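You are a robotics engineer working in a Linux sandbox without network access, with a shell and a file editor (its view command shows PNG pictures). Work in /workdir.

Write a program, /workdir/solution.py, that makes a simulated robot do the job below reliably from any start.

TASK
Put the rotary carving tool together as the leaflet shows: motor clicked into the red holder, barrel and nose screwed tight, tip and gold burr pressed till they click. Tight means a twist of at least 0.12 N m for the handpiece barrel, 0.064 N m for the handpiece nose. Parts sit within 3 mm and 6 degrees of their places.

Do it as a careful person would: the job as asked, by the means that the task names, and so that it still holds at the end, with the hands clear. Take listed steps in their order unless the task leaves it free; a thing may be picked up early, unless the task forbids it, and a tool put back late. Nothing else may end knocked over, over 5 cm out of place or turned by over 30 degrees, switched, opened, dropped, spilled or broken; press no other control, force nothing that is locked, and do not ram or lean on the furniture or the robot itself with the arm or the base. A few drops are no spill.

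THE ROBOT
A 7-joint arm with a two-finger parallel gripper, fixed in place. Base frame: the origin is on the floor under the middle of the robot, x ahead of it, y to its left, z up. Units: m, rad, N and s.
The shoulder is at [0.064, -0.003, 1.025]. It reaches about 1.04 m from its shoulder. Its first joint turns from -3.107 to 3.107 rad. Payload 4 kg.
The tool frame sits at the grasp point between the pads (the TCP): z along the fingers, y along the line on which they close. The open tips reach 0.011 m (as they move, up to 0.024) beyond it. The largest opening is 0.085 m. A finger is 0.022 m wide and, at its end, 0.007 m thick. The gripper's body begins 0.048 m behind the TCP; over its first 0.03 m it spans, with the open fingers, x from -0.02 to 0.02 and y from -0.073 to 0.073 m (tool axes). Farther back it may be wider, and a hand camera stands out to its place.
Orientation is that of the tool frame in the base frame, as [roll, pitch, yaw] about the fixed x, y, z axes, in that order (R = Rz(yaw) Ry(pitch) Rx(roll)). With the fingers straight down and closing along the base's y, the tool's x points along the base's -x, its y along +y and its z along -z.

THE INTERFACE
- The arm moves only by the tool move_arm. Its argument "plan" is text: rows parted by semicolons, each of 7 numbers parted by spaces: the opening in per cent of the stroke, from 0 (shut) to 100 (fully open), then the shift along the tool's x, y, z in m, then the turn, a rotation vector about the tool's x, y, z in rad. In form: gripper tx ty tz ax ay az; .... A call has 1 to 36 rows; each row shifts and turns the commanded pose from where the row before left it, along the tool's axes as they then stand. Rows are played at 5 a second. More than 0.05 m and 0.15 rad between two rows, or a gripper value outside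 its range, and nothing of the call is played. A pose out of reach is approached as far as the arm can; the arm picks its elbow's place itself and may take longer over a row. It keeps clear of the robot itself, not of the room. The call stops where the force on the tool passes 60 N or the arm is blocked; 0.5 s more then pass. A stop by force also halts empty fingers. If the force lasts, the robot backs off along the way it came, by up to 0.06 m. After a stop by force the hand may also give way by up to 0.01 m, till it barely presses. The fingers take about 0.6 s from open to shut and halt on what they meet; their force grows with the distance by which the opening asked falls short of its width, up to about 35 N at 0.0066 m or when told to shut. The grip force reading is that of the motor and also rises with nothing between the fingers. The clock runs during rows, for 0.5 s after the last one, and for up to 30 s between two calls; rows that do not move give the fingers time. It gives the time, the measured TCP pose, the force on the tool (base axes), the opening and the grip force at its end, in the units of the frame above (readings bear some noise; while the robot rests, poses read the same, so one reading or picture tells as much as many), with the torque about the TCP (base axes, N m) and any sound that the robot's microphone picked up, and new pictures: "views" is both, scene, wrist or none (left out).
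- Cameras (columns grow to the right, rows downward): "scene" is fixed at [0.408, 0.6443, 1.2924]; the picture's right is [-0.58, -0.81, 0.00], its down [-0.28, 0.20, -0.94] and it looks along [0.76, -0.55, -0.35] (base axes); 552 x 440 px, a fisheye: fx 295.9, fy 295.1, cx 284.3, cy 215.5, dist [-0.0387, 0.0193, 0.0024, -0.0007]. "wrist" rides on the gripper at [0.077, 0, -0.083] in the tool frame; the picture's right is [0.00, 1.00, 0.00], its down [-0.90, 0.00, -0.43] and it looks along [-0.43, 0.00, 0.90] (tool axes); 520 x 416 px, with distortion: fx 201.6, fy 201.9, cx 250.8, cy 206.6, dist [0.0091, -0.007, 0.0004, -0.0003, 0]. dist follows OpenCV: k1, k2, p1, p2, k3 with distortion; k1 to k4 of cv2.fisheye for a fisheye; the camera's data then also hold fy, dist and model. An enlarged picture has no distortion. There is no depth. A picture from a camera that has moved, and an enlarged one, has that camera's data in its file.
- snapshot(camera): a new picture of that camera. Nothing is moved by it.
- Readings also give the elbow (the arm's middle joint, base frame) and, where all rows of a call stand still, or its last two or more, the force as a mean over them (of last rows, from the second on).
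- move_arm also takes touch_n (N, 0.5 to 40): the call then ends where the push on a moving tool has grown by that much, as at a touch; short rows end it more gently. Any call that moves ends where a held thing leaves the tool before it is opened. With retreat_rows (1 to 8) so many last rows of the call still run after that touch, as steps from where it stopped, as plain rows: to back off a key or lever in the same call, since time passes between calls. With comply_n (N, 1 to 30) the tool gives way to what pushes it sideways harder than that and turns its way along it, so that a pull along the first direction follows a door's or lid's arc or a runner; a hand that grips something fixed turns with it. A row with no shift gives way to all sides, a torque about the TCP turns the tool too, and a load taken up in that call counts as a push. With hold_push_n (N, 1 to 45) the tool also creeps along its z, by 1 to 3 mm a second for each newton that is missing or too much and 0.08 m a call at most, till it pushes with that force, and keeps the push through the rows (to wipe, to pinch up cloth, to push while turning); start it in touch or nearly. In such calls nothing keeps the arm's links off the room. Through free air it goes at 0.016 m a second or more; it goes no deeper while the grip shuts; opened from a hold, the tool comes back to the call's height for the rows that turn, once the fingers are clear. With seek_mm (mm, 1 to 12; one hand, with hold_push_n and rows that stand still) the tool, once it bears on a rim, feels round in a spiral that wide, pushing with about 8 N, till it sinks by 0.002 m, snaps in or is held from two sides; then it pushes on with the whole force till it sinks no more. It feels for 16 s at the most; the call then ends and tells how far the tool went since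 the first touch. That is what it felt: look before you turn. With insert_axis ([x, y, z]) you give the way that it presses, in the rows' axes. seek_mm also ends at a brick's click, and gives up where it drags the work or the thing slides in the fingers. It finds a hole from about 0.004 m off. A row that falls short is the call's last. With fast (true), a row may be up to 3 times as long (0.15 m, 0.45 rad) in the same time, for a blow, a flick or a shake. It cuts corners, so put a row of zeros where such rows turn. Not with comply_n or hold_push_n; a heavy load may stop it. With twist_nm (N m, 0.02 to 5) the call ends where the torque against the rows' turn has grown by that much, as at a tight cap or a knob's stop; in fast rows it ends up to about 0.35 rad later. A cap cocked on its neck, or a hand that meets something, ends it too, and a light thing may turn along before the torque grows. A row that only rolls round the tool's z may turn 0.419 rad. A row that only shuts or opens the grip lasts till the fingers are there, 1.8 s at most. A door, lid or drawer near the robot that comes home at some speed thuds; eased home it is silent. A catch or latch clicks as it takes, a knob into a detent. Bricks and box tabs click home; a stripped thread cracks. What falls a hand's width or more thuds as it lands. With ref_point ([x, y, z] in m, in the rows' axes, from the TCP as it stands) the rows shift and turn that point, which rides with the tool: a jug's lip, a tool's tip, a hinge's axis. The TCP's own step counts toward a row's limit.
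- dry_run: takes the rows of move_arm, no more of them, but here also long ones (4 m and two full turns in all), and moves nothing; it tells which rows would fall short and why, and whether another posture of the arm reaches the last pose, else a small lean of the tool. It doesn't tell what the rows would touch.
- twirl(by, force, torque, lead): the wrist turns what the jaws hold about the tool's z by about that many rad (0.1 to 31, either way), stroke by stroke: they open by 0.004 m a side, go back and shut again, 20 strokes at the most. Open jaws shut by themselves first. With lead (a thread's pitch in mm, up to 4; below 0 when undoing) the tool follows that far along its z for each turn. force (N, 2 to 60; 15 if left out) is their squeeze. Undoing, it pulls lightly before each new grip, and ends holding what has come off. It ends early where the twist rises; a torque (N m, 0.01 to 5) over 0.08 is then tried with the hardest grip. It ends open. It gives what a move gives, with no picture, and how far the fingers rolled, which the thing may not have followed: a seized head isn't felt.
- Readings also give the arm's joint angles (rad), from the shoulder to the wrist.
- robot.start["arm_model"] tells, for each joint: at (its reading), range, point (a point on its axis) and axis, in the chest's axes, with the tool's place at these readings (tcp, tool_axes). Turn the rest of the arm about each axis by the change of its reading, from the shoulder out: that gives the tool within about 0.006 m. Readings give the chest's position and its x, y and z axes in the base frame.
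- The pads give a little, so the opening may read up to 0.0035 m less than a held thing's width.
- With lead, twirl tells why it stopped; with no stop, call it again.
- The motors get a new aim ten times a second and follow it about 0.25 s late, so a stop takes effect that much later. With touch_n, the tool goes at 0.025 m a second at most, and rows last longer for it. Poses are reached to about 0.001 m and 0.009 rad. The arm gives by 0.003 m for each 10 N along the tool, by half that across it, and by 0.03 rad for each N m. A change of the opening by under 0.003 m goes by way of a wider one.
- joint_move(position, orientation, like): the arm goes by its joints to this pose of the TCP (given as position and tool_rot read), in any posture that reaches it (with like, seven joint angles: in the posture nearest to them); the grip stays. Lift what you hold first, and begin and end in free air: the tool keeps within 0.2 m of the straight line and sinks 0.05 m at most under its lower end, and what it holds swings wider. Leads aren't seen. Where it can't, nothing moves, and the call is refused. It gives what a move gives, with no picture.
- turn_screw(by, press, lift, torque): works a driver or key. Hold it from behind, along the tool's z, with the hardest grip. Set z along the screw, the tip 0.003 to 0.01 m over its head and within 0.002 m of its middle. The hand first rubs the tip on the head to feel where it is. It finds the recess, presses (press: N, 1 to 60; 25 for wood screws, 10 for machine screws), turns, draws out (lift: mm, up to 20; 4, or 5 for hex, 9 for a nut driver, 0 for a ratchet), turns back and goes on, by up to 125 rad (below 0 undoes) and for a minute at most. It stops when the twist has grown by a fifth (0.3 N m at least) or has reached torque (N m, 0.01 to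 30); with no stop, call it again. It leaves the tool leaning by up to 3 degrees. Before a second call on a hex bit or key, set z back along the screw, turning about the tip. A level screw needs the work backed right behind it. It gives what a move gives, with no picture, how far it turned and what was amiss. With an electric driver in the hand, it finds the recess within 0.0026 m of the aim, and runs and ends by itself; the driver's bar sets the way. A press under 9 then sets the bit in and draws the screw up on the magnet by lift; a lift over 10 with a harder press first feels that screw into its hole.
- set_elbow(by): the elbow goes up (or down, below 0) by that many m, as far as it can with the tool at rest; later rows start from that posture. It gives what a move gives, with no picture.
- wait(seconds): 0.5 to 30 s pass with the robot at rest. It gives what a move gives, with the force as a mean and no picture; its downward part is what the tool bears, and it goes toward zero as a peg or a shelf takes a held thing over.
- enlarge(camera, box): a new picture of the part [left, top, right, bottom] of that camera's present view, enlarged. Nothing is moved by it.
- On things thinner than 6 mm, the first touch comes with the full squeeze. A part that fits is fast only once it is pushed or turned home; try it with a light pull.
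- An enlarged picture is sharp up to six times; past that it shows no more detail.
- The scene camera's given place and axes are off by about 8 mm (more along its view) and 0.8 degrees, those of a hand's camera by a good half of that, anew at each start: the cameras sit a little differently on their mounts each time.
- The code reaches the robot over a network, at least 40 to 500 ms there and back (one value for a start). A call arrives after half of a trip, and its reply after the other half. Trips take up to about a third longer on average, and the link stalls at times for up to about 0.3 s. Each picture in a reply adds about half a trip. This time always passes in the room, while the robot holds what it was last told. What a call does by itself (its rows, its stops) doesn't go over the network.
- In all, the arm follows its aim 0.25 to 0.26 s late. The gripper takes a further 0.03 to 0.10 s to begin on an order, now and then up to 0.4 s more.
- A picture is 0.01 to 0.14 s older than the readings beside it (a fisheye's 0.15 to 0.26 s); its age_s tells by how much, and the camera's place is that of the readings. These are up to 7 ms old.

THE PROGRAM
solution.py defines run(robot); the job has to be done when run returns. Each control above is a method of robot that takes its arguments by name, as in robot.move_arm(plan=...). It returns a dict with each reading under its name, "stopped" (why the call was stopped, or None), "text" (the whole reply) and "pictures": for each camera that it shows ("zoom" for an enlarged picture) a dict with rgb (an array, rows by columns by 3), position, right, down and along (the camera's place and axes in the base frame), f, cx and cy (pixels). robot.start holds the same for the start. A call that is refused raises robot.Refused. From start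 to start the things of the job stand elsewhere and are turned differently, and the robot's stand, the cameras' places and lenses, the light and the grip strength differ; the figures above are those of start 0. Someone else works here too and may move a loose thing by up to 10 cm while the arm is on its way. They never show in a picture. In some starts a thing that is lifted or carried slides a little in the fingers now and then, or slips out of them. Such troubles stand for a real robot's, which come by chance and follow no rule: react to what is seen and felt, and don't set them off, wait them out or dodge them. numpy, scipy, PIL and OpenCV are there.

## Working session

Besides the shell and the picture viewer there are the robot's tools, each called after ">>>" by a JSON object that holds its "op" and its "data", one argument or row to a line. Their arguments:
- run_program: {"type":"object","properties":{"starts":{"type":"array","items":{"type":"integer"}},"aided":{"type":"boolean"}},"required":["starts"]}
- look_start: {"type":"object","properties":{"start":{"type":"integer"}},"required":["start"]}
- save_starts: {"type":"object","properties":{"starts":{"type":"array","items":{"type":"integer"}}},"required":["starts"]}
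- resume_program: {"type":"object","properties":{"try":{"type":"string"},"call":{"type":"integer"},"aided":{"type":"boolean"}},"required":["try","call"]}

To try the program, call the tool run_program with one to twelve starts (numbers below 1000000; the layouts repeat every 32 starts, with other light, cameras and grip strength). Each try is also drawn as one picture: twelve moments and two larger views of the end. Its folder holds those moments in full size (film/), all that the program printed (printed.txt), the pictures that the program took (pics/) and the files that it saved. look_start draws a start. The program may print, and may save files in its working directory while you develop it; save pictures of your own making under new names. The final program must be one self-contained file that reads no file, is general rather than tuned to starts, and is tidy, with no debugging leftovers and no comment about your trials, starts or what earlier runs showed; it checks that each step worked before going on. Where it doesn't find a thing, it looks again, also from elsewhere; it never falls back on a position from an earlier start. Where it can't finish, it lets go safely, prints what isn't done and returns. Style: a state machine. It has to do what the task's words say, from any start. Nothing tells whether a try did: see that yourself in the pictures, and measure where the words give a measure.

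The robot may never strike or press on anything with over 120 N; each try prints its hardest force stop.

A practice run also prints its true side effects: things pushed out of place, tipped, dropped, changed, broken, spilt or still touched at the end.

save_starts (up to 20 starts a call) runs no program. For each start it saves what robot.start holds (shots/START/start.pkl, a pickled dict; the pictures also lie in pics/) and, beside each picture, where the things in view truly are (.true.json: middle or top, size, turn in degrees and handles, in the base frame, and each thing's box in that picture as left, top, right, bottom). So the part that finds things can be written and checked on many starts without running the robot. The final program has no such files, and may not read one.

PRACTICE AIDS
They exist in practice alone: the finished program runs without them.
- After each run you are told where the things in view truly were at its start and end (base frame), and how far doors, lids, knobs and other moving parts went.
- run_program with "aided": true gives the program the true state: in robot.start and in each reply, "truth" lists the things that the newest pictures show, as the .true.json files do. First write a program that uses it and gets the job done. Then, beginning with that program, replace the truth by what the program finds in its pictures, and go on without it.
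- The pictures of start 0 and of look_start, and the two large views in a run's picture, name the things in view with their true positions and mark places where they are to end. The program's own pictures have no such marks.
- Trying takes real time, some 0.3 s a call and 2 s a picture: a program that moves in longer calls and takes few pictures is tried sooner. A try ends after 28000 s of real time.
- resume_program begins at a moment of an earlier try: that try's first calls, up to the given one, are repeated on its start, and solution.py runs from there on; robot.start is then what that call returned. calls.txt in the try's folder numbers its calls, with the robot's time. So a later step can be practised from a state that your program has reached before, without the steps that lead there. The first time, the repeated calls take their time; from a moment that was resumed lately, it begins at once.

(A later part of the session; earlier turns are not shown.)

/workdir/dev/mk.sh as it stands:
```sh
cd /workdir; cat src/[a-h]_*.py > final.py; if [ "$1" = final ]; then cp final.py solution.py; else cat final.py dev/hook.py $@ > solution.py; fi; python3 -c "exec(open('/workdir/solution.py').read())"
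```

```bash
cd /workdir && cat src/f_find.py src/g_scene.py
```

```text
# ---------------------------------------------------------------- finding things

CELL = 0.048                # side of the squares in which the table is searched


def red_patches(view):
    """Guesses at the holder's place, one for each lone red patch, by its direction and size."""
    rgb = cv2.GaussianBlur(view.rgb, (0, 0), 1).astype(float)
    red = ((rgb[..., 0] - rgb[..., 1]) / (rgb.sum(2) + 10) > 0.13).astype(np.uint8)
    _, _, stats, middles = cv2.connectedComponentsWithStats(red)
    guesses = []
    for (_, _, width, height, area), middle in zip(stats[1:], middles[1:]):
        ray = view.ray(middle)
        depth = view.focal * math.sqrt(0.0045 * (abs(ray[2]) + 0.2) / area)
        if 0.2 < depth < 0.9 and area > 0.35 * width * height and ray[2] < 0:
            guesses.append(view.camera.p + depth * ray)
    return sorted(guesses, key=lambda point: np.linalg.norm(point - view.camera.p))


def match_holder(view, guess):
    """The holder's pose near a guess that is rough along the line of sight, and its score."""
    sight = unit(guess - view.camera.p)
    axes = turn(swing(UP, sight)).T
    offsets = grid(span(12 * MM, 2 * MM), span(12 * MM, 2 * MM), span(0.09, 0.018)) @ axes
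    guesses = [upright(guess - 0.015 * UP, yaw) for yaw in np.arange(0, math.pi, 0.07)]
    pose, _ = search(HOLDER, [view], guesses, offsets, 1.6 * MM)
    pose = refine(HOLDER, [view], pose, [0.03, 0.03, 0.03, 0, 0, 0.1], (2.0, 1.5, 1.0, 0.7))
    return pose, agreement(HOLDER, [view], pose, slack=0.8 * MM)


def fit_mount(views, mount, holder):
    """Fit the camera's mount and the holder's pose to views of the holder from several sides."""
    shifts = grid(span(27 * MM, 1.8 * MM), span(27 * MM, 1.8 * MM), span(20 * MM, 10 * MM))
    placed = []
    for view in views:
        guesses = [holder.turned(UP * angle) for angle in span(0.05, 0.05)]
        pose, _ = search(HOLDER, [view], guesses, shifts @ view.camera.R.T, 1.4 * MM)
        placed.append(refine(HOLDER, [view], pose, [0.01] * 3 + [0.02] * 3, (1.5, 1.0, 0.6, 0.4)))

    def unpack(x):
        return mount * Pose(x[:3], turn(x[3:6])), holder.turned(UP * x[9]).shifted(x[6:9])

    def residuals(x):
        trial_mount, trial = unpack(x)
        errors = []
        for view, points, found, normal, weight in matches:
            view.camera = view.tool * trial_mount
            errors.append(((view.project(trial.apply(points)) - found) * normal).sum(1) * weight)
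        return np.concatenate(errors)

    x = np.zeros(10)
    for reach in (0.4, 0.8, 0.5):
        matches = []
        for view, pose in zip(views, placed):
            points, tangents = visible_edges(HOLDER, pose, view)
            pixels = max(1.5, reach * MM / view.pixel_size(pose.p))
            matches.append((view, pose.local(points), *view.snap(points, tangents, pixels)))
        x = solve(residuals, np.array([0.006] * 3 + [0.01] * 3 + [0.03] * 4), x, 12)
        residuals(x)
        placed = [unpack(x)[1]] * len(views)
    return unpack(x)


def colour_fit(shape, views, pose, level):
    """Share of the shape's tell-tale bands that have their colour, against the table's."""
    votes = []
    for view in views:
        table = np.median(view.colours(circle_edge(pose.p * [1, 1, 0] + level * UP, 0.05, 24)[0]), axis=0)
        toward = unit(pose.local(view.camera.p) * [1, 1, 0])
        for colour, radius, height in shape.marks:
            points = pose.apply([turn(UP * a) @ toward * radius + height * UP for a in (-0.6, 0, 0.6)])
            for red, green, blue in view.colours(points)[view.shows(points)] / (table + 1):
                votes.append({'dark': blue < 0.9, 'light': blue > 0.55,
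                              'cream': red > 1.15 * blue and red > 0.9,
                              'gold': red > 1.7 * blue}[colour])
    return np.mean(votes) if votes else 1.0


def busy_spots(views, frame, depth, width):
    """The places of a piece of the table where the views show many edges, the busiest first."""
    across = span(width, MM)
    points = frame.apply(grid(span(depth, MM), across, [8 * MM]))
    busy = 1.0
    for view in views:
        edges = (view.slope > max(3.0, 4 * view.grain)).astype(np.float32)
        pixels = view.project(points).reshape(-1, len(across), 2).astype(np.float32)
        busy = busy * (cv2.GaussianBlur(cv2.remap(edges, pixels, None, cv2.INTER_LINEAR), (0, 0), 7) + 0.02)
    peaks = (busy == cv2.dilate(busy, np.ones((31, 31), np.uint8))) & (busy > 0.06 ** len(views))
    return points[peaks.ravel()][np.argsort(-busy[peaks])] - 8 * MM * UP


def overlap(shape, pose, other, there):
    """Whether two parts would take up some of the same piece of the table."""
    heights = [np.linspace(MM, s.height - MM, 9) for s in (shape, other)]
    first, second = (p.apply(np.outer(h, UP))[:, :2] for p, h in zip((pose, there), heights))
    apart = np.linalg.norm(first[:, None] - second, axis=2)
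    return (apart < 0.8 * (shape.radius_at(heights[0])[:, None] + other.radius_at(heights[1]))).any()


def swivelled(shape, pose, half, step):
    """The pose, and if it lies also turned a little either way on the table."""
    middle = pose.apply(shape.middle)
    return [pose.turned(UP * angle, middle) for angle in (span(half, step) if pose.lies else [0])]


def fit_standing(shape, views, cells, floor):
    """The likeliest places of a standing part in square cells of the table, as (pose, score)."""
    offsets = grid(span(CELL / 2, 2.4 * MM), span(CELL / 2, 2.4 * MM), [0])
    rough = [search(shape, views, [cell], offsets @ cell.R.T, 1.7 * MM, floor) for cell in cells]
    fine = grid(span(3 * MM, 0.75 * MM), span(3 * MM, 0.75 * MM), [0])
    found = []
    for pose, _ in sorted(rough, key=lambda item: -item[1])[:6]:
        pose, _ = search(shape, views, [pose], fine, 0.8 * MM, floor)
        pose = refine(shape, views, pose, [2 * MM, 2 * MM, 0, 0, 0, 0], (1.2, 0.8), floor=floor)
        found.append((pose, agreement(shape, views, pose, floor, 0.8 * MM)))
    return found


def fit_fallen(shape, views, spot, propped):
    """The pose of a part that lies near the spot, flat on the table or propped up, and its score."""
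    rests = [shape.fallen()]
    if propped:
        rests = [rests[0].shifted(UP * thing.height) for thing in (PLATE, BLOCK)]
        rests += [shape.fallen(pitch) for pitch in (-0.52, -0.35, -0.18, 0.18, 0.35, 0.52)]
    headings = np.arange(0, 2 * math.pi, min(0.25, 7 * MM / shape.height))
    offsets = grid(span(CELL / 2, 2.4 * MM), span(CELL / 2, 2.4 * MM), [0])
    pose, _ = search(shape, views, [upright(spot, heading) * rest for heading in headings for rest in rests],
                     offsets, 1.7 * MM)
    axes, middle = turn(UP * pose.heading), pose.apply(shape.middle)
    guesses = [guess.turned(axes[:, 1] * pitch, middle)
               for guess in swivelled(shape, pose, 0.15, 0.03) for pitch in span(0.12 * propped, 0.04)]
    offsets = grid(span(3 * MM, 0.75 * MM), span(3 * MM, 0.75 * MM), span(3 * MM * propped, 1.5 * MM))
    pose, _ = search(shape, views, guesses, offsets, 0.8 * MM)
    pose = refine(shape, views, pose, [2 * MM, 2 * MM, 2 * MM * propped, 0, 0.05 * propped, 0.05],
                  (1.2, 0.8, 0.8), axes)
    return pose, agreement(shape, views, pose, slack=0.8 * MM)


def fit_loose(shape, views, spot):
    """The pose of a dropped part near the spot, however it came to rest, and its score."""
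    flat, propped = (fit_fallen(shape, views, spot, propped) for propped in (False, True))
    standing = fit_standing(shape, views, [Pose(spot), Pose(spot + UP * PLATE.height), Pose(spot + UP * BLOCK.height)],
                            -math.inf)
    return max([flat, (propped[0], propped[1] - 0.05), *standing], key=lambda fit: fit[1])


def fit_on_table(part, views, place, within, floor):
    """Fit the part near the place where it is thought to stand or lie: pose and score."""
    shape = part.keyed
    offsets = grid(span(within, 0.6 * MM), span(within, 0.6 * MM), [0])
    if place.lies:
        place, _ = search(part.shape, views, swivelled(shape, place, 0.2, 0.02), offsets, 0.6 * MM)
        turns = [0.05, 0, 0.05]
    else:
        turns = [0.03, 0.03, 0.05] if part.stored else [0, 0, 0.05]
    rolls = span(math.pi / 6, 0.04) if shape is KEYED_MOTOR else [0]
    pose, _ = search(shape, views, [place.turned(place.axis * roll) for roll in rolls], offsets, 0.6 * MM, floor)
    pose = refine(shape, views, pose, [2 * MM, 2 * MM, 0, *turns], axes=turn(UP * pose.heading), floor=floor)
    return pose, agreement(shape, views, pose, floor)


def between_pads(held):
    """A pose in the tool frame, set straight and centred as the closing pads leave it."""
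    axis = unit(held.axis * [1, 0, 1])
    return Pose(held.p * [1, 0, 1], turn(swing(held.axis, axis)) @ held.R)


def fit_held(shape, views, expected):
    """The pose of the part in the fingers, which may have slid or swung there, and its score.

    Pictures tell little about depth, so a slide is believed only if it fits clearly better.
    """
    tool = views[0].tool
    pivot = tool.apply(UP * (finger_reach(views[0].width) - PAD_PIVOT))
    slides = np.arange(-7 * MM, 0.02, 0.7 * MM)

    def fit(across, along, swung, sigmas, prior=None):
        guesses = [expected.turned(tool.R[:, 1] * angle, pivot) for angle in span(swung, 0.015)]
        offsets = grid(span(across, 0.7 * MM), span(0.5 * MM, 0.5 * MM), along)
        pose, _ = search(shape, views, guesses, offsets @ tool.R.T, 0.6 * MM)
        pose = refine(shape, views, pose, [*sigmas, 0.01, 0.03, 0.03], axes=tool.R, prior=prior, pivot=pivot)
        return pose, agreement(shape, views, pose)

    best = fit(0, [0], 0.03, (0.05 * MM, MM, 0.05 * MM), expected)
    for across, swung, freedom, gain in ((0, 0.03, 0.1 * MM, 0.03), (7 * MM, 0.48, MM, 0.06)):
        if best[1] < 0.55 or not across:
            other = fit(across, slides, swung, (freedom, MM, MM))
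            best = other if other[1] > best[1] + gain else best
    return best


def fit_on_stack(part, view, seat):
    """The part's pose on the axis of its seat, at whatever height it rests, and its score."""
    floor = seat.p[2] + part.sunk
    heights = np.arange(-3 * MM, part.entry - part.seat + 3 * MM, 0.4 * MM)
    offsets = grid(span(0.4 * MM, 0.4 * MM), span(0.4 * MM, 0.4 * MM), heights)
    pose, _ = search(part.shape, [view], [seat], offsets, 0.5 * MM, floor)
    centred = seat.shifted(UP * (pose.p[2] - seat.p[2]))
    sideways = np.cross(UP, unit((view.camera.p - seat.p) * [1, 1, 0]))
    pose = refine(part.shape, [view], pose, [0.03 * MM, MM, 2 * MM, 0.01, 0.003, 0], (0.8, 0.5, 0.35),
                  np.stack([np.cross(sideways, UP), sideways, UP], 1), floor, centred)
    return pose, agreement(part.shape, [view], pose, floor)


# ---------------------------------------------------------------- the scene

class Scene:
    """Where the holder, the leaflet, the block and the parts are."""

    DEPTH, WIDTH = 0.24, 0.288      # half sizes of the searched area around the holder
    FOUND = 0.2                     # least score of a thing in a survey
    SURE = 0.36                     # under this score a part may as well have fallen over

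    def __init__(self, holder, shoulder):
        self.holder = holder
        self.table = holder.p[2]
        away = holder.R[:, 1] * np.sign(holder.R[:, 1] @ (holder.p - shoulder))
        self.frame = upright(holder.p, math.atan2(away[1], away[0]))
        self.leaflet = self.frame * Pose([0.17, 0, 0])
        self.block = None
        self.places = {}
        self.built = []
        self.doubts = []        # (part, point) where a close look did not show the part
        self.first_views = []

    def lift(self, height):
        """Correct the height of everything."""
        self.table += height
        for pose in (self.holder, self.frame, self.leaflet, self.block, *self.places.values()):
            if pose:
                pose.p[2] += height

    def area(self):
        return self.frame.apply(grid([-self.DEPTH, self.DEPTH], [-self.WIDTH, self.WIDTH], [0, 0.05]))

    def on_axis(self, height):
        return self.holder.shifted(UP * height)

    def floor(self, part, pose):
        """Below this height the block hides the part at this pose."""
        return self.table + BLOCK.height + MM if part.stored and not pose.lies else -math.inf

    def find_leaflet(self, views):
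        offsets = grid(span(0.08, 2.5 * MM), span(0.07, 2.5 * MM), [0]) @ self.frame.R.T
        guesses = [(self.frame * Pose([0.21, 0, 0])).turned(UP * a) for a in span(0.21, 0.014)]
        pose, score = search(LEAFLET, views, guesses, offsets, 2.5 * MM)
        if score > self.FOUND:
            self.leaflet = pose

    def find_block(self, views, hole):
        offsets = grid(span(4 * MM, MM), span(4 * MM, MM), [0])
        guesses = [upright([hole[0], hole[1], self.table], yaw) * Pose([BLOCK_PITCH, 0, 0])
                   for yaw in np.arange(0, 2 * math.pi, 0.03)]
        self.block, _ = search(BLOCK, views, guesses, offsets, 1.5 * MM)

    def is_table_around(self, views, point):
        """Whether some of a circle around the point has the colour of the table around the holder."""
        around = circle_edge(self.holder.p, 0.075, 48)[0]
        points = circle_edge(np.array([point[0], point[1], self.table]), 0.035, 24)[0]
        for view in views:
            ratio = np.log((view.colours(points) + 5) / (np.median(view.colours(around), axis=0) + 5))
            alike = (np.ptp(ratio, axis=1) < 0.22) & (np.abs(ratio.mean(1)) < 0.6)
            if np.mean(alike & view.shows(points)) > 0.2:
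                return True
        return False

    def is_on_table(self, views, point):
        before, along = self.leaflet.local(point)[:2]
        return (before < 0.01 or abs(along) > LEAFLET.side[1] / 2) and self.is_table_around(views, point)

    def misses(self, part, point):
        """How often a close look has not shown the part at this point."""
        return sum(other is part and np.linalg.norm(there - point) < 0.015 for other, there in self.doubts)

    def sightings(self, views, part):
        """Where the part may stand, as (score, part, pose)."""
        middles = grid(span(self.DEPTH, CELL), span(self.WIDTH, CELL), [part.stored])
        cells = [self.frame * Pose(middle) for middle in middles]
        found = []
        for pose, score in fit_standing(part.shape, views, cells, self.floor(part, cells[0])):
            score *= 0.5 + 0.5 * colour_fit(part.shape, views, pose, self.table)
            score *= 0.5 ** self.misses(part, pose.p)
            beside_plate = (np.abs(self.holder.local(pose.p)[:2]) > np.abs(PLATE.corner[:2]) + 2 * MM).any()
            if score > self.FOUND and beside_plate and self.is_on_table(views, pose.p):
                found.append((score, part, pose))
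        return found

    def update(self, views, wanted):
        """Find the leaflet, the standing parts and the block anew; returns the wanted part's score."""
        self.first_views = self.first_views or [copy.copy(view) for view in views]
        self.find_leaflet(views)
        found = [(0.0, part, pose) for part, pose in self.places.items() if part is not wanted]
        found += [sighting for part in PARTS[len(self.built):] for sighting in self.sightings(views, part)]
        self.places, scores = {}, {}
        for score, part, pose in sorted(found, key=lambda sighting: -sighting[0]):
            if part not in self.places and not any(overlap(part.shape, pose, other.shape, there)
                                                   for other, there in self.places.items()):
                self.places[part], scores[part] = pose, score
        holes = [pose.p for part, pose in self.places.items() if part.stored and not pose.lies]
        if holes:
            self.find_block(views, holes[0])
        return scores.get(wanted, 0.0)

    def new_spots(self, views):
        """Places on the table, beside the holder, that show edges which the first survey did not."""
        news = [view.since(min(self.first_views, key=lambda first: np.linalg.norm(first.camera.p - view.camera.p)),
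                           self.table) for view in views]
        return [spot for spot in busy_spots(news, self.frame, self.DEPTH, self.WIDTH)
                if np.linalg.norm(spot - self.holder.p) > HOLDER.radius and self.is_on_table(views, spot)]

    def obstacles(self, stack, *skip):
        """Points on all but the parts to skip; stack: the parts to count as built, or None for no holder."""
        things = [(PLATE, self.holder), (LEAFLET, self.leaflet)]
        things += [(part.shape, pose) for part, pose in self.places.items()
                   if part not in skip and part not in (stack or ())]
        if stack is not None:
            things += [(HOLDER, self.holder)] + [(part.shape, self.on_axis(part.seat)) for part in stack]
        if self.block:
            things += [(BLOCK, self.block), (TAPER_BURR, self.block)]
        return np.concatenate([pose.apply(shape.surface()) for shape, pose in things])

    def free_spot(self, part):
        """The place on the near side of the holder that is farthest from all but this part."""
        obstacles = self.obstacles(self.built, part)[:, :2]
        spots = [self.frame.apply(turn(UP * angle) @ [-away, 0, 0])
                 for away, angle in grid([0.11, 0.14, 0.17], span(1.2, 0.15))]
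        return max(spots, key=lambda spot: np.linalg.norm(obstacles - spot[:2], axis=1).min())


# ---------------------------------------------------------------- choosing hand poses

YAWS = np.arange(0, 2 * math.pi, 0.13)
LEANS = span(0.48, 0.08)


@dataclass
class Grasp:
    stance: Pose            # the tool's pose in the part's grip frame
    opening: float
    final: bool             # whether the part can be fitted in this hold


def pinch(part, point, R, aside, back):
    """Tool pose that has the point between the pads, so far off their middle and back from their end."""
    return Pose(point - R @ [aside, 0, finger_reach(part.width) - back], R)


def grasp_pose(part, place, yaw, lean=0.0):
    """Tool pose that holds the standing part at its grip height."""
    aside = float(np.clip(0.025 * lean, -6 * MM, 6 * MM))      # toward the pads' lower corner
    height = part.grip + PAD_PIVOT * math.cos(lean) + (PAD_HALF - abs(aside)) * abs(math.sin(lean))
    return pinch(part, place.apply(UP * height), hand_down(yaw, lean), aside, PAD_PIVOT)


def side_grasps(part, place):
    """Tool poses that pinch a fallen part clear of the ground, each with whether it leaves the foot free."""
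    ground = place.apply(part.shape.surface())[:, 2].min()
    heights = np.arange(2 * MM, part.shape.height - MM, 2 * MM)
    found = []
    for side, lean, aside in grid([0, math.pi], LEANS[::2], span(6 * MM, 6 * MM)):
        R = hand_down(place.heading + side, lean)
        corners = np.outer([-PAD_HALF - aside, PAD_HALF - aside], R[:, 0])
        for height in heights:
            point = place.apply(UP * height)
            back = min((point[2] + corners[:, 2].min() - ground - MM) / math.cos(lean), 9 * MM)
            lowest = height + ((corners + back * R[:, 2]) @ place.axis).min()
            if back > 3 * MM:
                found.append((pinch(part, point, R, aside, back), part.grip <= lowest and height <= part.hold))
    return found


def grip_frame(part, place):
    """A level frame at the part's grip that follows the part over the table."""
    return upright(place.apply(UP * (part.grip + PAD_PIVOT)), place.heading)


def tool_poses(part, held, pose):
    """Tool poses that put the held part at the standing pose, for the turns about its axis that fit."""
    step = math.pi / 3 if part.shape is MOTOR else math.pi / 24
    return [pose.turned(UP * yaw) * held.inverse() for yaw in np.arange(0, 2 * math.pi - 0.01, step)]


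def clearance(pose, opening, obstacles):
    """Least distance between the hand and the obstacles on the way straight down to the pose."""
    near = obstacles[np.linalg.norm((obstacles - pose.p)[:, :2], axis=1) < (0.42 if pose.lies else 0.25)]
    boxes = np.concatenate([hand_boxes(opening), WRIST_BOXES])
    wrist = min(pose.apply(grid(*box.T))[:, 2].min() for box in WRIST_BOXES) - obstacles[:, 2].min()
    return min(box_distance(boxes, pose.local(near - UP * rise)).min(initial=wrist - 0.010)
               for rise in (0, 0.025, 0.05))


def choose(arm, poses, opening, obstacles, above):
    """The pose that is in reach, also at the height `above`, clear, upright and soon reached."""
    options = [(arm.effort(pose), pose) for pose in poses
               if arm.reaches(pose) and arm.reaches(pose.shifted(UP * (above - pose.p[2])))]
    least, best = math.inf, None
    for cost, pose in sorted(options, key=lambda option: option[0]):
        if cost >= least:
            break
        gap = clearance(pose, opening, obstacles)
        cost += 100 * max(0.0, 0.016 - gap)
        if gap > 2 * MM and cost < least:
            least, best = cost, pose
    return best
```

```bash
cd /workdir && cat src/h_job.py
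```

```text
# ---------------------------------------------------------------- the state machine

class Trouble(Exception):
    """The job cannot go on."""


class Job:
    """Each state is a method that does its work, checks it and returns the next state."""

    CLEAR = 0.10            # height over the table above which nothing loose stands
    HOVER = CLEAR + 0.028   # the TCP's height that keeps the fingers above that
    HIGH = 0.31             # the TCP's height for surveys
    SLACK = 0.016           # how much wider than a part the fingers come down
    WIDE = 0.06             # an opening that leaves the view of the stack free
    SEEN = 0.27             # least score of a part in a close-up
    HOME = 2 * MM           # a part this near to its seat is home

    def __init__(self, robot):
        self.robot = robot
        self.arm = Arm(robot)
        self.eye = Eye(robot, self.arm)
        self.holder = None
        self.scene = None
        self.touched = False    # whether the height of the scene has been felt
        self.part = PARTS[0]
        self.spots = []         # where to look for it if it has fallen
        self.plan = None        # how to grasp it
        self.views = []         # close-ups of the part on the table
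        self.held = None        # the part's pose in the tool frame
        self.origin = None      # where the held part was taken from
        self.fast = False       # whether the part has clicked or come tight
        self.tries = collections.Counter()

    def run(self):
        state = self.find_holder
        try:
            while state:
                state = state()
        except (Trouble, self.robot.Refused) as trouble:
            self.give_up(trouble)

    def count(self, what, limit):
        """Note one more attempt at something for the present part; returns the earlier ones."""
        self.tries[self.part, what] += 1
        if self.tries[self.part, what] > limit:
            raise Trouble(f'could not {what} ({self.part.name})')
        return self.tries[self.part, what] - 1

    # -- moving about

    def travel(self, goal, opening=None):
        """Go up, over everything on the table and down to the goal; set the opening on the way."""
        arm, scene = self.arm, self.scene
        drop = max(self.HOVER - self.CLEAR, np.linalg.norm(self.held.p) if self.held else 0.0)
        stack = scene.built if self.held else PARTS[:len(scene.built) + 1]
        levels = np.maximum.accumulate([self.CLEAR + drop, stack_height(stack) + 0.012 + drop,
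                                        goal.p[2] - scene.table]) + scene.table
        for level in levels:
            if level > arm.tool.p[2] + 3 * MM and not arm.move(arm.within_reach(Pose(arm.tool.p, arm.aim), level)):
                return False
        if opening is not None:
            arm.opening = opening
        return (all(arm.hang(pose, levels[-1]) for pose in (arm.tool, goal) if pose.lies)
                and arm.move(arm.within_reach(goal, levels[-1])) and arm.move(goal, step=0.025, rest=4))

    def viewpoint(self, point, height, yaw, lean=0.0, aside=0.0, below=0.0):
        """The reachable pose nearest to this way of looking at the point."""
        poses = (self.eye.pose_to_see(point, height, yaw + change, lean + more, aside, below)
                 for more in (0, 0.15, 0.3) for change in sorted(span(1.5, 0.1), key=abs))
        pose = next(filter(self.arm.reaches, poses), None)
        if pose is None:
            raise Trouble('a place to look from is out of reach')
        return pose

    def overview(self, yaw):
        """Go high up, to where the camera sees the whole table."""
        scene = self.scene
        pose = self.viewpoint(scene.holder.p, scene.table + self.HIGH, scene.frame.yaw + yaw, 0.15, 0, 0.35)
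        self.travel(pose, STROKE)

    # -- planning

    def plan_fitting(self, part, held):
        """The best tool pose that puts the part, held like this, on its seat; or None."""
        poses = tool_poses(part, held, self.scene.on_axis(part.seat))
        above = poses[0].p[2] + part.entry - part.seat + 0.012
        return choose(self.arm, poses, part.width + self.SLACK, self.scene.obstacles(None, part), above)

    def plan_grasp(self, part, stack, gone=None):
        """The best way to take the part, if possible so that it can be fitted; or None."""
        scene, place = self.scene, self.scene.places[part]
        if place.lies:
            found = side_grasps(part, place)
            makeshift = sorted((pose for pose, _ in found),
                               key=lambda pose: np.linalg.norm(pose.p - place.apply(part.shape.middle)))
            final = [pose for pose, free in found if free and self.plan_fitting(part, pose.inverse() * place)]
        else:
            makeshift, final = [], [grasp_pose(part, place, yaw, lean) for yaw, lean in grid(YAWS, LEANS)]
        obstacles = scene.obstacles(stack, part, gone)
        for poses, width in ((final, part.width), (makeshift, 2 * part.shape.radius)):
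            for opening in (width + self.SLACK, width + self.SLACK / 2):
                pose = choose(self.arm, poses, opening, obstacles, scene.table + self.HOVER)
                if pose:
                    return Grasp(grip_frame(part, place).inverse() * pose, opening, poses is final)
        return None

    def plan_over_stack(self, place, opening):
        """The best upright tool pose for taking the part at this place on the stack; or None."""
        poses = [grasp_pose(self.part, place, yaw) for yaw in YAWS]
        return choose(self.arm, poses, opening, self.scene.obstacles(None, self.part), poses[0].p[2] + 0.03)

    # -- the part at hand

    def look_at(self, pose, margin):
        shape = self.part.shape
        return self.eye.close_up(pose.apply([UP * 0, UP * shape.height]), shape.radius + margin)

    def look_at_ends(self, pose):
        """A close-up of each end of a long part, or one of a short part."""
        shape = self.part.shape
        if shape.height < 0.04:
            return [self.look_at(pose, 0.012)]
        return [self.eye.close_up(pose.apply([UP * low, UP * (low + 0.015)]), shape.radius + 0.008)
                for low in (0.0, shape.height - 0.015)]

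    def locate(self, views, place, within):
        return fit_on_table(self.part, views, place, within, self.scene.floor(self.part, place))

    def close_on_part(self, anywhere=False):
        """Shut the fingers; if what they hold is not as wide as the part, open them again."""
        arm, part, opening = self.arm, self.part, self.arm.opening
        arm.grip(0.0)
        least, most = (2 * MM, 2 * part.shape.radius) if anywhere else (part.width - 3.8 * MM, part.width)
        if least < arm.width < most + 2 * MM:
            return True
        arm.grip(opening)
        return False

    def is_holding(self):
        return self.arm.width > 1.5 * MM

    def nearest_tool_for(self, pose):
        return min(tool_poses(self.part, self.held, pose),
                   key=lambda tool: np.linalg.norm(turn_vector(tool.R @ self.arm.aim.T)))

    def depth(self):
        """How far the held part's foot is above its seat."""
        return self.arm.tool.apply(self.held.p)[2] - self.scene.table - self.part.seat

    def has_clicked(self):
        return self.part.fastening == 'click' and 'snap' in self.arm.heard

    def lower(self):
        """Push the held part lightly down till it rests; tells whether that is on its seat or thread."""
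        for _ in range(6):
            before = self.depth()
            self.arm.push(6, 1.2 + (before - self.part.play) / 0.016)
            if self.depth() < self.part.play + 0.7 * MM or before - self.depth() < MM:
                break
        return self.has_clicked() or self.depth() < self.part.play + self.HOME

    def let_go(self, opening):
        self.arm.push(1, 1.2)
        self.arm.grip(opening)
        self.held = None

    def put_down(self):
        """Set the held part back into its hole, or on a free spot; a fallen one across the arm's way."""
        part, scene, arm, origin = self.part, self.scene, self.arm, self.origin
        spot = origin.p if part.stored and not origin.lies else scene.free_spot(part)
        rest = upright([0, 0, 0], origin.heading) * part.shape.fallen() if origin.lies else Pose([0, 0, 0])
        rest = Pose(rest.p, turn(swing(origin.axis, rest.axis)) @ origin.R)
        across = [yaw for yaw in YAWS if abs(math.sin(yaw + origin.heading - arm.bearing(spot))) > 0.85]
        poses = [upright(spot, yaw) * rest * self.held.inverse() for yaw in (across if origin.lies else YAWS)]
        goal = choose(arm, poses, part.width + self.SLACK, scene.obstacles(scene.built, part),
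                      scene.table + self.HOVER) or min(poses, key=arm.stretch)
        self.travel(goal.shifted(UP * 0.035))
        arm.settle(goal.shifted(UP * 0.025), self.held.p)
        arm.push(4, 4.4)
        scene.places[part] = goal * self.held
        self.let_go(part.width + self.SLACK)

    # -- states: getting to know the scene

    def find_holder(self):
        arm = self.arm
        for bearing, reach in ((0, 0.42), (0.3, 0.48), (-0.3, 0.48), (0.9, 0.42), (-0.9, 0.42)):
            point = arm.shoulder + upright([0, 0, 0], bearing).apply([reach, 0, 0.07])
            arm.move(Pose(point, hand_down(bearing - 0.35)), rest=4)
            for guess in red_patches(self.eye.close_up(arm.tool.p, 1.0))[:4]:
                self.holder, score = match_holder(self.eye.close_up(guess, 0.075), guess)
                if score > 0.5:
                    return self.calibrate
        raise Trouble('the red holder is not to be seen')

    def calibrate(self):
        """Find the camera's true mount from looks at the holder from all round."""
        self.count('calibrate the camera', 2)
        middle = self.holder.p + 0.02 * UP
        views = []
        for yaw, lean, height, aside in ((-0.9, 0, 0.19, 0.6), (-0.5, 0, 0.19, -0.6), (-0.5, 0.3, 0.13, 0),
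                                         (-1.7, 0, 0.13, 0), (-3.0, -0.25, 0.14, 0), (-4.5, 0, 0.13, 0),
                                         (-5.6, 0, 0.23, 0)):
            self.arm.move(self.viewpoint(middle, self.holder.p[2] + height,
                                         self.arm.bearing(middle) + yaw, lean, aside), rest=4)
            views.append(self.eye.close_up(middle, 0.058))
        mount, holder = fit_mount(views, self.eye.mount, self.holder)
        if np.median([agreement(HOLDER, [view], holder) for view in views]) < 0.5:
            return self.find_holder
        self.eye.mount = mount
        self.scene = Scene(holder, self.arm.shoulder)
        return self.survey

    def survey(self):
        """Find all loose things; each further survey for a part looks from other sides."""
        scene = self.scene
        attempt = self.count('find the part', 8)
        views = []
        for yaw in ((0.4, -0.4), (-0.9, 0.9), (-0.2, -1.6))[attempt % 3]:
            self.overview(yaw)
            views.append(self.eye.mosaic(scene.area(), 2.8))
        sure = scene.update(views, self.part) > scene.SURE
        spots = [] if sure else scene.new_spots(views)
        self.spots = [spot for spot in spots if scene.misses(self.part, spot) <= attempt // 3][:3]
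        return self.hunt

    def hunt(self):
        """Look from three sides at a spot where something is new: the part may have fallen there."""
        part, scene = self.part, self.scene
        if not self.spots:
            if part not in scene.places:
                return self.inspect if self.tries[part, 'line the part up'] else self.survey
            return self.make_room if self.touched else self.touch
        spot, views = self.spots.pop(0), []
        height = scene.table + max(self.HOVER, stack_height(scene.built)) + 0.04
        for yaw in (-1.2, 1.2, 0):
            self.travel(self.viewpoint(spot, height, scene.frame.yaw + yaw), STROKE)
            views.append(self.eye.close_up(spot + 0.01 * UP, CELL / 2 + part.shape.height / 2))
        pose, score = fit_loose(part.shape, views, spot)
        if score > self.SEEN and colour_fit(part.shape, views, pose, scene.table) > 0.4:
            scene.places[part], self.spots = pose, []
        else:
            scene.doubts.append((part, spot))
        return self.hunt

    def touch(self):
        """Feel the holder's top, since pictures leave the camera's height a little open."""
        scene, arm, opening = self.scene, self.arm, 0.029
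        self.touched = True
        top = scene.on_axis(HOLDER.height).p
        poses = [Pose(top + UP * (finger_reach(opening) + 8 * MM), hand_down(yaw)) for yaw in YAWS]
        goal = choose(arm, poses, opening, scene.obstacles(None), scene.table + self.HOVER)
        if goal and self.travel(goal, opening):
            arm.push(4, 2.4)
            error = arm.tool.p[2] - finger_reach(arm.width) - top[2]
            if arm.force[2] > 1.5 and abs(error) < 3 * MM:
                scene.lift(error)
                self.eye.mount = self.eye.mount.shifted(-UP * error)
        return self.make_room

    def make_room(self):
        """Go on with the leaflet, but first move a part that is in the way or that would get shut in."""
        scene = self.scene
        self.part = due = PARTS[len(scene.built)]
        blocked = due in scene.places and not self.plan_grasp(due, scene.built)
        for step, part in enumerate(PARTS):
            if part is due or part not in scene.places or part.stored or self.tries[part, 'set the part down']:
                continue
            wanted = self.plan_grasp(due, scene.built, part) if blocked else not self.plan_grasp(part, PARTS[:step])
            if wanted and self.plan_grasp(part, scene.built):
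                self.part = part
                break
        return self.approach

    # -- states: fetching a part

    def approach(self):
        """Hover over the part in a stance that is clear of the rest, and look closely."""
        part, scene = self.part, self.scene
        self.count('get near the part', 14)
        self.plan = part in scene.places and self.plan_grasp(part, scene.built)
        if not self.plan:
            self.count('find room for the fingers', 3)
            return self.survey
        place = scene.places[part]
        goal = grip_frame(part, place) * self.plan.stance
        if not self.travel(goal.shifted(UP * (scene.table + self.HOVER - goal.p[2])), self.plan.opening):
            return self.survey
        self.views = [self.look_at(place, 0.022)]
        scene.places[part], score = self.locate(self.views, place, 0.009)
        if score < self.SEEN or colour_fit(part.shape, self.views, scene.places[part], scene.table) < 0.4:
            scene.doubts.append((part, place.p))
            return self.survey
        return self.grasp

    def grasp(self):
        """Come down around the part, look again, correct and shut the fingers."""
        part, scene, arm = self.part, self.scene, self.arm
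        self.count('grasp the part', 10)
        place = scene.places[part]
        goal = grip_frame(part, place) * self.plan.stance
        arm.move(goal.shifted(UP * (arm.tool.p[2] - goal.p[2])))
        if not arm.move(goal.shifted(UP * 3 * MM), step=0.005, rest=3, touch_n=4):
            return self.survey
        view = self.look_at(place, 0.008)
        place, _ = self.locate(self.views + [view], place, 1.2 * MM)
        if agreement(part.shape, [view], place, scene.floor(part, place)) < self.SEEN:
            return self.survey
        arm.settle(grip_frame(part, place) * self.plan.stance, tolerance=0.6 * MM)
        if not self.close_on_part(anywhere=not self.plan.final):
            return self.survey
        place = arm.tool * between_pads(arm.tool.inverse() * place)
        self.origin, _ = self.locate([self.look_at(place, 0.008)], place, 1.2 * MM)
        self.held = arm.tool.inverse() * self.origin
        del scene.places[part]
        return self.carry

    def carry(self):
        part, arm = self.part, self.arm
        self.count('carry the part', 10)
        arm.shift(UP * 0.025, step=0.006)
        if not self.is_holding():
            return self.recover
        goal = part is PARTS[len(self.scene.built)] and self.plan.final and self.plan_fitting(part, self.held)
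        if not goal:
            return self.set_down
        arrived = self.travel(goal.shifted(UP * (part.entry - part.seat + 0.012)))
        if not self.is_holding():
            return self.recover
        return self.align if arrived else self.set_down

    def set_down(self):
        """Put the part where it can be taken in a better way."""
        self.count('set the part down', 4)
        self.put_down()
        return self.make_room

    # -- states: fitting a part

    def align(self):
        """Measure how the part sits in the fingers and bring it into line with its seat."""
        part, scene, arm = self.part, self.scene, self.arm
        attempt = self.count('line the part up', 14)
        expected = arm.tool * self.held
        pose, score = fit_held(part.keyed, self.look_at_ends(expected), expected)
        if not self.is_holding():
            return self.recover
        if score < self.SEEN:
            arm.shift(UP * 0.01, rest=3)
            return self.set_down if attempt % 3 == 2 else self.align
        self.held = arm.tool.inverse() * pose
        arm.settle(self.nearest_tool_for(scene.on_axis(part.entry + 3 * MM)), self.held.p)
        return self.insert if self.is_holding() else self.recover

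    def insert(self):
        """Lower the part onto its seat; where it comes to bear on a rim, feel for the way in."""
        part, arm = self.part, self.arm
        self.count('get the part in', 9)
        arm.heard = ''
        home = self.lower()
        if not home and self.is_holding():
            arm.push(5, 1.0, seek_mm=3)
            home = self.lower()
        if not self.is_holding():
            return self.recover
        if not home:
            return self.draw_out
        self.fast = part.fastening == 'slide'
        if self.fast or arm.tool.lies:
            return self.release
        return self.press if part.fastening == 'click' else self.screw

    def draw_out(self):
        part = self.part
        self.arm.shift(UP * (part.entry - part.seat + 0.008 - self.depth()), step=0.006, rest=3)
        return self.align

    def press(self):
        """Push harder and harder till it clicks; a leaning hand first takes a new, upright hold."""
        arm = self.arm
        for force in (12, 18, 25, 34):
            slides = self.depth() < -1.5 * MM
            if self.has_clicked() or slides or math.pi - arm.tool.tilt > 0.12:
                break
            arm.push(force, 1.6)
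        return self.release

    def screw(self):
        part, scene, arm = self.part, self.scene, self.arm
        self.let_go(part.width + 0.008)
        arm.settle(grasp_pose(part, scene.on_axis(part.seat + part.play), split_hand(arm.aim)[0]))
        for _ in range(4):
            arm.twirl(by=25, force=20, torque=part.torque, lead=1.0)
            if arm.stopped:
                break
        self.fast = 'rose to the torque' in (arm.stopped or '')
        return self.release

    def release(self):
        arm = self.arm
        if self.held:
            self.let_go(self.part.width + self.SLACK)
        self.fast = self.fast or self.has_clicked()
        arm.shift(UP * 0.012, step=0.004)
        if arm.tool.lies:
            return self.inspect
        arm.grip(self.WIDE, rest=3)
        return self.verify

    def inspect(self):
        """Bring the open hand from elsewhere to where it sees the part's seat."""
        goal = self.plan_over_stack(self.scene.on_axis(self.part.seat + 0.012), self.WIDE)
        return self.verify if goal and self.travel(goal, self.WIDE) else self.survey

    def verify(self):
        """Look whether the part is home; if it is on the stack but not fast, take hold of it again."""
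        part, scene, arm = self.part, self.scene, self.arm
        seat = scene.on_axis(part.seat)
        pose, score = fit_on_stack(part, self.look_at(seat, 0.012), seat)
        if score < self.SEEN:
            return self.survey
        if self.fast and pose.p[2] - seat.p[2] < self.HOME:
            scene.built.append(part)
            self.fast = False
            if part is PARTS[-1]:
                return self.finish
            self.part = PARTS[len(scene.built)]
            return self.approach
        attempt = self.count('get the part home', 7)
        arm.opening = part.width + self.SLACK
        arm.settle(grasp_pose(part, pose, split_hand(arm.aim)[0]))
        if not self.close_on_part():
            return self.survey
        self.held = between_pads(arm.tool.inverse() * pose)
        return self.draw_out if attempt % 2 and part.fastening != 'screw' else self.insert

    # -- states: troubles and the end

    def recover(self):
        """The part has left the fingers: let things come to rest and look for it."""
        self.held = None
        self.fast = False
        self.arm.grip(self.part.width + self.SLACK)
        return self.survey

    def finish(self):
        self.overview(-0.4)
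        print('The carving tool is put together.')

    def give_up(self, trouble):
        done = self.scene.built if self.scene else ()
        print(f'Stopped: {trouble}. Not done:', ', '.join(part.name for part in PARTS if part not in done))
        try:
            if self.held:
                self.put_down()
            if self.scene:
                self.overview(-0.4)
        except (Trouble, self.robot.Refused) as further:
            print(f'The hand could not get clear: {further}')


def run(robot):
    Job(robot).run()
```

```bash
cd /workdir && cat dev/drop.py dev/stat.py dev/show.py dev/lib.py; ls runs | tail -20; du -sh runs; df -h /workdir | tail -1
```

```text
# forced drops
DONE = set(); DROPS = []
_ca = Job.carry
def _carry(self):
    rng = np.random.default_rng(int(abs(self.eye.mount.p[1]) * 1e9) % 100000 + len(DONE))
    if not DROPS:
        DROPS.extend(rng.choice(POOL_, min(len(POOL_), N_), replace=False))
    if self.part.name in DROPS and self.part not in DONE:
        DONE.add(self.part); arm = self.arm
        arm.shift(UP * rng.uniform(0.02, 0.05), step=0.008)
        a = rng.uniform(0, 6.28)
        if self.part.shape.height > 0.025: g = Pose(arm.tool.p, arm.aim).turned(rng.uniform(0.15, 0.3) * np.array([math.cos(a), math.sin(a), 0]))
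        else: g = Pose(arm.tool.p, arm.aim).turned(rng.uniform(0.4, 0.55) * np.array([math.cos(a), math.sin(a), 0]))
        arm.move(g, rest=2); arm.grip(self.part.width + 0.012); SEQ.append('DROP')
        arm.shift(UP * 0.03)
        return self.recover
    return _ca(self)
Job.carry = _carry
import sys,re,numpy as np
for r in sys.argv[1:]:
    txt=open(r+'/log.txt').read(); out=[]
    for l in txt.split('\n'):
        v=[np.array(x.split(),float) for x in re.findall(r'\[([-\d. e]*)\]',l)] if 'HELD' in l or 'STACK' in l else None
        if 'HELD' in l and (np.linalg.norm(v[0])>1.2 or (len(v)>2 and np.linalg.norm(v[2])>1.5) or float(re.search(r'score (\S+)',l).group(1))<.42): out.append(l.strip())
        if 'STACK' in l and (abs(v[0][2])>1.3 or 'False' in l or float(re.search(r'score (\S+)',l).group(1))<.35): out.append(l.strip())
        if re.search('left the tool|crack|thud|Traceback|Error|blocked|seek_mm',l): out.append(l.strip()[:210])
    for l in out: print(r.split('_')[-1],re.sub(' +',' ',l))
exec(open('/workdir/dev/lib.py').read())
D=load(sys.argv[1]); cols=int(sys.argv[2]); sc=float(sys.argv[3]); ims=[]
for a in sys.argv[4:]:
    i=int(a.rstrip('r')); v=mkview(D,i); k=max(1,sc); im=cv2.resize(bright(v.rgb),None,fx=k,fy=k,interpolation=cv2.INTER_CUBIC)
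    if not a.endswith('r'):
        for n,p,R,fl in D['log'][i]['fits'][-1:]: draw(v,visible_edges(globals()[n],Pose(p,R),v,fl)[0],im,sc=k)
    ims.append(im)
tile(ims,cols,sc=min(sc,1))
import sys,pickle,time,glob,os
ROOT='/workdir/'
for f in sorted(glob.glob(ROOT+'src/[a-h]_*.py')): exec(compile(open(f).read(),f,'exec'))
np.set_printoptions(suppress=True,linewidth=200,precision=3)
NAMES={'handpiece motor':MOTOR,'drive coupling':COUPLING,'collet spindle':SPINDLE,'handpiece barrel':BARREL,'ribbed lock ring':RING,'handpiece nose':NOSE,'nose tip':TIP,'gold ball burr':BURR}
def draw(v,Ps,im=None,col=(0,255,0),sc=1):
    im=cv2.resize(v.rgb,None,fx=sc,fy=sc,interpolation=cv2.INTER_CUBIC) if im is None else im
    for p in (v.project(Ps)+.5)*sc-.5:
        if np.all(np.abs(p)<1e4): cv2.circle(im,(int(p[0]*16),int(p[1]*16)),10,col,-1,cv2.LINE_AA,4)
    return im
def tile(ims,cols,out='/tmp/v.png',sc=1,rot=True):
    h=max(i.shape[0] for i in ims); w=max(i.shape[1] for i in ims)
    o=np.zeros((h*((len(ims)+cols-1)//cols),w*cols,3),np.uint8)
    for k,i in enumerate(ims): o[k//cols*h:k//cols*h+i.shape[0],k%cols*w:k%cols*w+i.shape[1]]=i[::-1,::-1] if rot else i
    cv2.imwrite(out,cv2.resize(o,None,fx=sc,fy=sc,interpolation=cv2.INTER_AREA)[...,::-1])
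def load(run):
    d=[run+'/d.pkl'] if os.path.exists(run) else glob.glob(f'/workdir/runs/{run}/d.pkl') or glob.glob(f'/workdir/runs/{run}*/d.pkl')
    return pickle.load(open(d[0],'rb'))
def mkview(D,i):
    e=D['log'][i]; p=dict(e['pic']); p['rgb']=cv2.imdecode(p['png'],1)
    return View(p,Pose(*e['tool']),e['width'],Pose(*(D['mount'] if e['state']=='calibrate' else e['mount'])),e.get('subject',D['holder'][0] if e['state']=='survey' else e['tool'][0]))
def bright(im,g=0.7): return np.clip(255*(im/255.)**g,0,255).astype(np.uint8)
030_start3
030_start4
030_start5
030_start6
030_start7
031_start3
032_start1
032_start2
032_start3
032_start4
032_start6
032_start8
033_start1
033_start10
033_start12
033_start13
033_start14
033_start15
033_start2
033_start9
3.1G	runs
/dev/vda        252G  4.5G   77G   6% /
```

```bash
cd /workdir && sh dev/mk.sh final && wc -l solution.py
```

```text
1661 solution.py
```

>>> {"op": "run_program", "data": {
  "starts": [30,31,32,33,34,35]
}}

```text
start 30: the program ran to its end; ended at 698 s after 283 calls; force stops 0; side effects: none; picture: runs/034_start30/film.png
truly, at the start (base frame, m): drive coupling middle [0.543, 0.03, 0.75], turned 126.0 degrees; collet spindle middle [0.777, -0.005, 0.789], turned -124.0 degrees; ribbed lock ring middle [0.635, -0.081, 0.755], turned 102.0 degrees; handpiece motor middle [0.791, 0.098, 0.779], turned -161.0 degrees; handpiece barrel middle [0.532, -0.015, 0.764], turned 120.0 degrees; handpiece nose middle [0.714, 0.178, 0.765], turned 32.0 degrees; nose tip middle [0.684, 0.096, 0.745], turned -9.0 degrees; gold ball burr middle [0.732, -0.072, 0.77], turned -124.0 degrees
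truly, at the end (base frame, m): collet spindle middle [0.63, 0.03, 0.871], turned -124.0 degrees; ribbed lock ring middle [0.63, 0.03, 0.839], turned 102.0 degrees; handpiece motor middle [0.63, 0.03, 0.792], turned -152.0 degrees; handpiece barrel middle [0.63, 0.03, 0.838], turned 120.0 degrees; handpiece nose middle [0.63, 0.03, 0.879], turned 40.0 degrees; nose tip middle [0.63, 0.03, 0.905], turned -21.0 degrees; gold ball burr middle [0.63, 0.03, 0.915], turned -124.0 degrees; blue taper burr middle [0.755, -0.039, 0.771], turned -124.0 degrees; burr block middle [0.755, -0.039, 0.75], turned -124.0 degrees; carving tool leaflet middle [0.935, 0.037, 0.873], turned -91.0 degrees
The carving tool is put together.

start 31: the program ran to its end; ended at 828 s after 325 calls; force stops 0; side effects: none; picture: runs/034_start31/film.png
truly, at the start (base frame, m): drive coupling middle [0.738, 0.159, 0.75], turned 64.0 degrees; collet spindle middle [0.802, 0.014, 0.789], turned -95.0 degrees; ribbed lock ring middle [0.61, 0.096, 0.755], turned 77.0 degrees; handpiece motor middle [0.568, 0.298, 0.779], turned -142.0 degrees; handpiece barrel middle [0.685, 0.207, 0.764], turned -167.0 degrees; handpiece nose middle [0.747, 0.241, 0.765], turned -73.0 degrees; nose tip middle [0.752, 0.12, 0.745], turned 121.0 degrees; gold ball burr middle [0.795, -0.065, 0.77], turned -95.0 degrees; blue taper burr middle [0.799, -0.026, 0.771], turned -95.0 degrees; burr block middle [0.799, -0.026, 0.75], turned -95.0 degrees; blue plug middle [0.836, -0.26, 0.747], turned -90.0 degrees
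truly, at the end (base frame, m): collet spindle middle [0.68, 0.08, 0.871], turned -95.0 degrees; ribbed lock ring middle [0.68, 0.08, 0.839], turned 75.0 degrees; handpiece motor middle [0.68, 0.08, 0.792], turned -152.0 degrees; handpiece barrel middle [0.68, 0.08, 0.838], turned -163.0 degrees; handpiece nose middle [0.68, 0.08, 0.879], turned -74.0 degrees; nose tip middle [0.68, 0.08, 0.905], turned 122.0 degrees; gold ball burr middle [0.68, 0.08, 0.915], turned -95.0 degrees; blue taper burr middle [0.799, -0.025, 0.771], turned -95.0 degrees; burr block middle [0.799, -0.025, 0.75], turned -95.0 degrees; carving tool leaflet middle [0.974, 0.071, 0.873], turned -99.0 degrees
The carving tool is put together.

start 32: the program ran to its end; ended at 643 s after 287 calls; force stops 0; side effects: none; picture: runs/034_start32/film.png
truly, at the start (base frame, m): drive coupling middle [0.508, 0.068, 0.75], turned 66.0 degrees; collet spindle middle [0.725, -0.025, 0.789], turned -96.0 degrees; ribbed lock ring middle [0.555, -0.123, 0.755], turned -167.0 degrees; handpiece motor middle [0.629, -0.11, 0.779], turned -70.0 degrees; handpiece barrel middle [0.61, 0.105, 0.764], turned 12.0 degrees; handpiece nose middle [0.604, 0.009, 0.765], turned -7.0 degrees; nose tip middle [0.792, 0.129, 0.745], turned -67.0 degrees; gold ball burr middle [0.716, -0.104, 0.77], turned -96.0 degrees; black plug middle [0.75, -0.39, 0.747], turned -90.0 degrees; burr block middle [0.72, -0.065, 0.75], turned -96.0 degrees
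truly, at the end (base frame, m): collet spindle middle [0.68, 0.08, 0.871], turned -100.0 degrees; ribbed lock ring middle [0.68, 0.08, 0.839], turned -163.0 degrees; handpiece motor middle [0.68, 0.08, 0.792], turned -92.0 degrees; handpiece barrel middle [0.68, 0.08, 0.838], turned 18.0 degrees; handpiece nose middle [0.68, 0.08, 0.879], turned -2.0 degrees; nose tip middle [0.68, 0.08, 0.905], turned -70.0 degrees; gold ball burr middle [0.68, 0.08, 0.915], turned -99.0 degrees; blue taper burr middle [0.72, -0.065, 0.771], turned -97.0 degrees; burr block middle [0.72, -0.065, 0.75], turned -97.0 degrees; carving tool leaflet middle [0.995, 0.074, 0.873], turned -90.0 degrees
The carving tool is put together.

start 33: the program ran to its end; ended at 737 s after 294 calls; force stops 0; side effects: none; picture: runs/034_start33/film.png
truly, at the start (base frame, m): drive coupling middle [0.542, -0.144, 0.75], turned 156.0 degrees; collet spindle middle [0.736, -0.047, 0.789], turned -113.0 degrees; ribbed lock ring middle [0.6, -0.111, 0.755], turned -43.0 degrees; handpiece motor middle [0.462, -0.207, 0.779], turned -156.0 degrees; handpiece barrel middle [0.696, 0.131, 0.764], turned 115.0 degrees; handpiece nose middle [0.653, 0.187, 0.765], turned -5.0 degrees; nose tip middle [0.568, 0.034, 0.745], turned 0.0 degrees; gold ball burr middle [0.704, -0.12, 0.77], turned -113.0 degrees
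truly, at the end (base frame, m): collet spindle middle [0.63, -0.02, 0.871], turned -114.0 degrees; ribbed lock ring middle [0.63, -0.02, 0.839], turned -44.0 degrees; handpiece motor middle [0.63, -0.02, 0.792], turned -152.0 degrees; handpiece barrel middle [0.63, -0.02, 0.838], turned 121.0 degrees; handpiece nose middle [0.63, -0.02, 0.879], turned 1.0 degrees; nose tip middle [0.63, -0.02, 0.905], turned -10.0 degrees; gold ball burr middle [0.63, -0.02, 0.915], turned -112.0 degrees; blue taper burr middle [0.72, -0.083, 0.771], turned -113.0 degrees; burr block middle [0.72, -0.083, 0.75], turned -113.0 degrees; carving tool leaflet middle [0.927, -0.037, 0.873], turned -87.0 degrees
The carving tool is put together.

start 34: the program ran to its end; ended at 790 s after 355 calls; force stops 0; side effects: none; picture: runs/034_start34/film.png
truly, at the start (base frame, m): drive coupling middle [0.603, 0.026, 0.75], turned 62.0 degrees; collet spindle middle [0.724, -0.133, 0.789], turned -66.0 degrees; ribbed lock ring middle [0.666, 0.015, 0.755], turned 79.0 degrees; handpiece motor middle [0.516, -0.175, 0.779], turned 11.0 degrees; handpiece barrel middle [0.672, 0.104, 0.764], turned -62.0 degrees; handpiece nose middle [0.549, -0.013, 0.765], turned 8.0 degrees; nose tip middle [0.44, -0.041, 0.745], turned 163.0 degrees; gold ball burr middle [0.757, -0.206, 0.77], turned -66.0 degrees
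truly, at the end (base frame, m): collet spindle middle [0.63, -0.07, 0.871], turned -67.0 degrees; ribbed lock ring middle [0.63, -0.07, 0.839], turned 80.0 degrees; handpiece motor middle [0.63, -0.07, 0.792], turned -32.0 degrees; handpiece barrel middle [0.63, -0.07, 0.838], turned -55.0 degrees; handpiece nose middle [0.63, -0.07, 0.879], turned 11.0 degrees; nose tip middle [0.63, -0.07, 0.905], turned 164.0 degrees; gold ball burr middle [0.63, -0.07, 0.915], turned -61.0 degrees; blue taper burr middle [0.74, -0.168, 0.771], turned -66.0 degrees; burr block middle [0.74, -0.168, 0.75], turned -66.0 degrees; carving tool leaflet middle [0.945, -0.065, 0.873], turned -95.0 degrees
The carving tool is put together.

start 35: the program ran to its end; ended at 651 s after 269 calls; force stops 0; side effects: none; picture: runs/034_start35/film.png
truly, at the start (base frame, m): drive coupling middle [0.445, -0.002, 0.75], turned -25.0 degrees; collet spindle middle [0.679, -0.068, 0.789], turned -84.0 degrees; ribbed lock ring middle [0.691, -0.006, 0.755], turned 124.0 degrees; handpiece motor middle [0.458, 0.21, 0.779], turned 153.0 degrees; handpiece barrel middle [0.63, 0.187, 0.764], turned 167.0 degrees; handpiece nose middle [0.491, -0.016, 0.765], turned -53.0 degrees; nose tip middle [0.453, -0.132, 0.745], turned 30.0 degrees; gold ball burr middle [0.686, -0.148, 0.77], turned -84.0 degrees
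truly, at the end (base frame, m): collet spindle middle [0.58, 0.03, 0.871], turned -86.0 degrees; ribbed lock ring middle [0.58, 0.03, 0.839], turned 126.0 degrees; handpiece motor middle [0.58, 0.03, 0.792], turned 148.0 degrees; handpiece barrel middle [0.58, 0.03, 0.838], turned 173.0 degrees; handpiece nose middle [0.58, 0.03, 0.879], turned -49.0 degrees; nose tip middle [0.58, 0.03, 0.905], turned 32.0 degrees; gold ball burr middle [0.58, 0.03, 0.915], turned -84.0 degrees; blue taper burr middle [0.682, -0.108, 0.771], turned -84.0 degrees; burr block middle [0.682, -0.108, 0.75], turned -84.0 degrees; carving tool leaflet middle [0.849, 0.021, 0.873], turned -89.0 degrees
The carving tool is put together.
```

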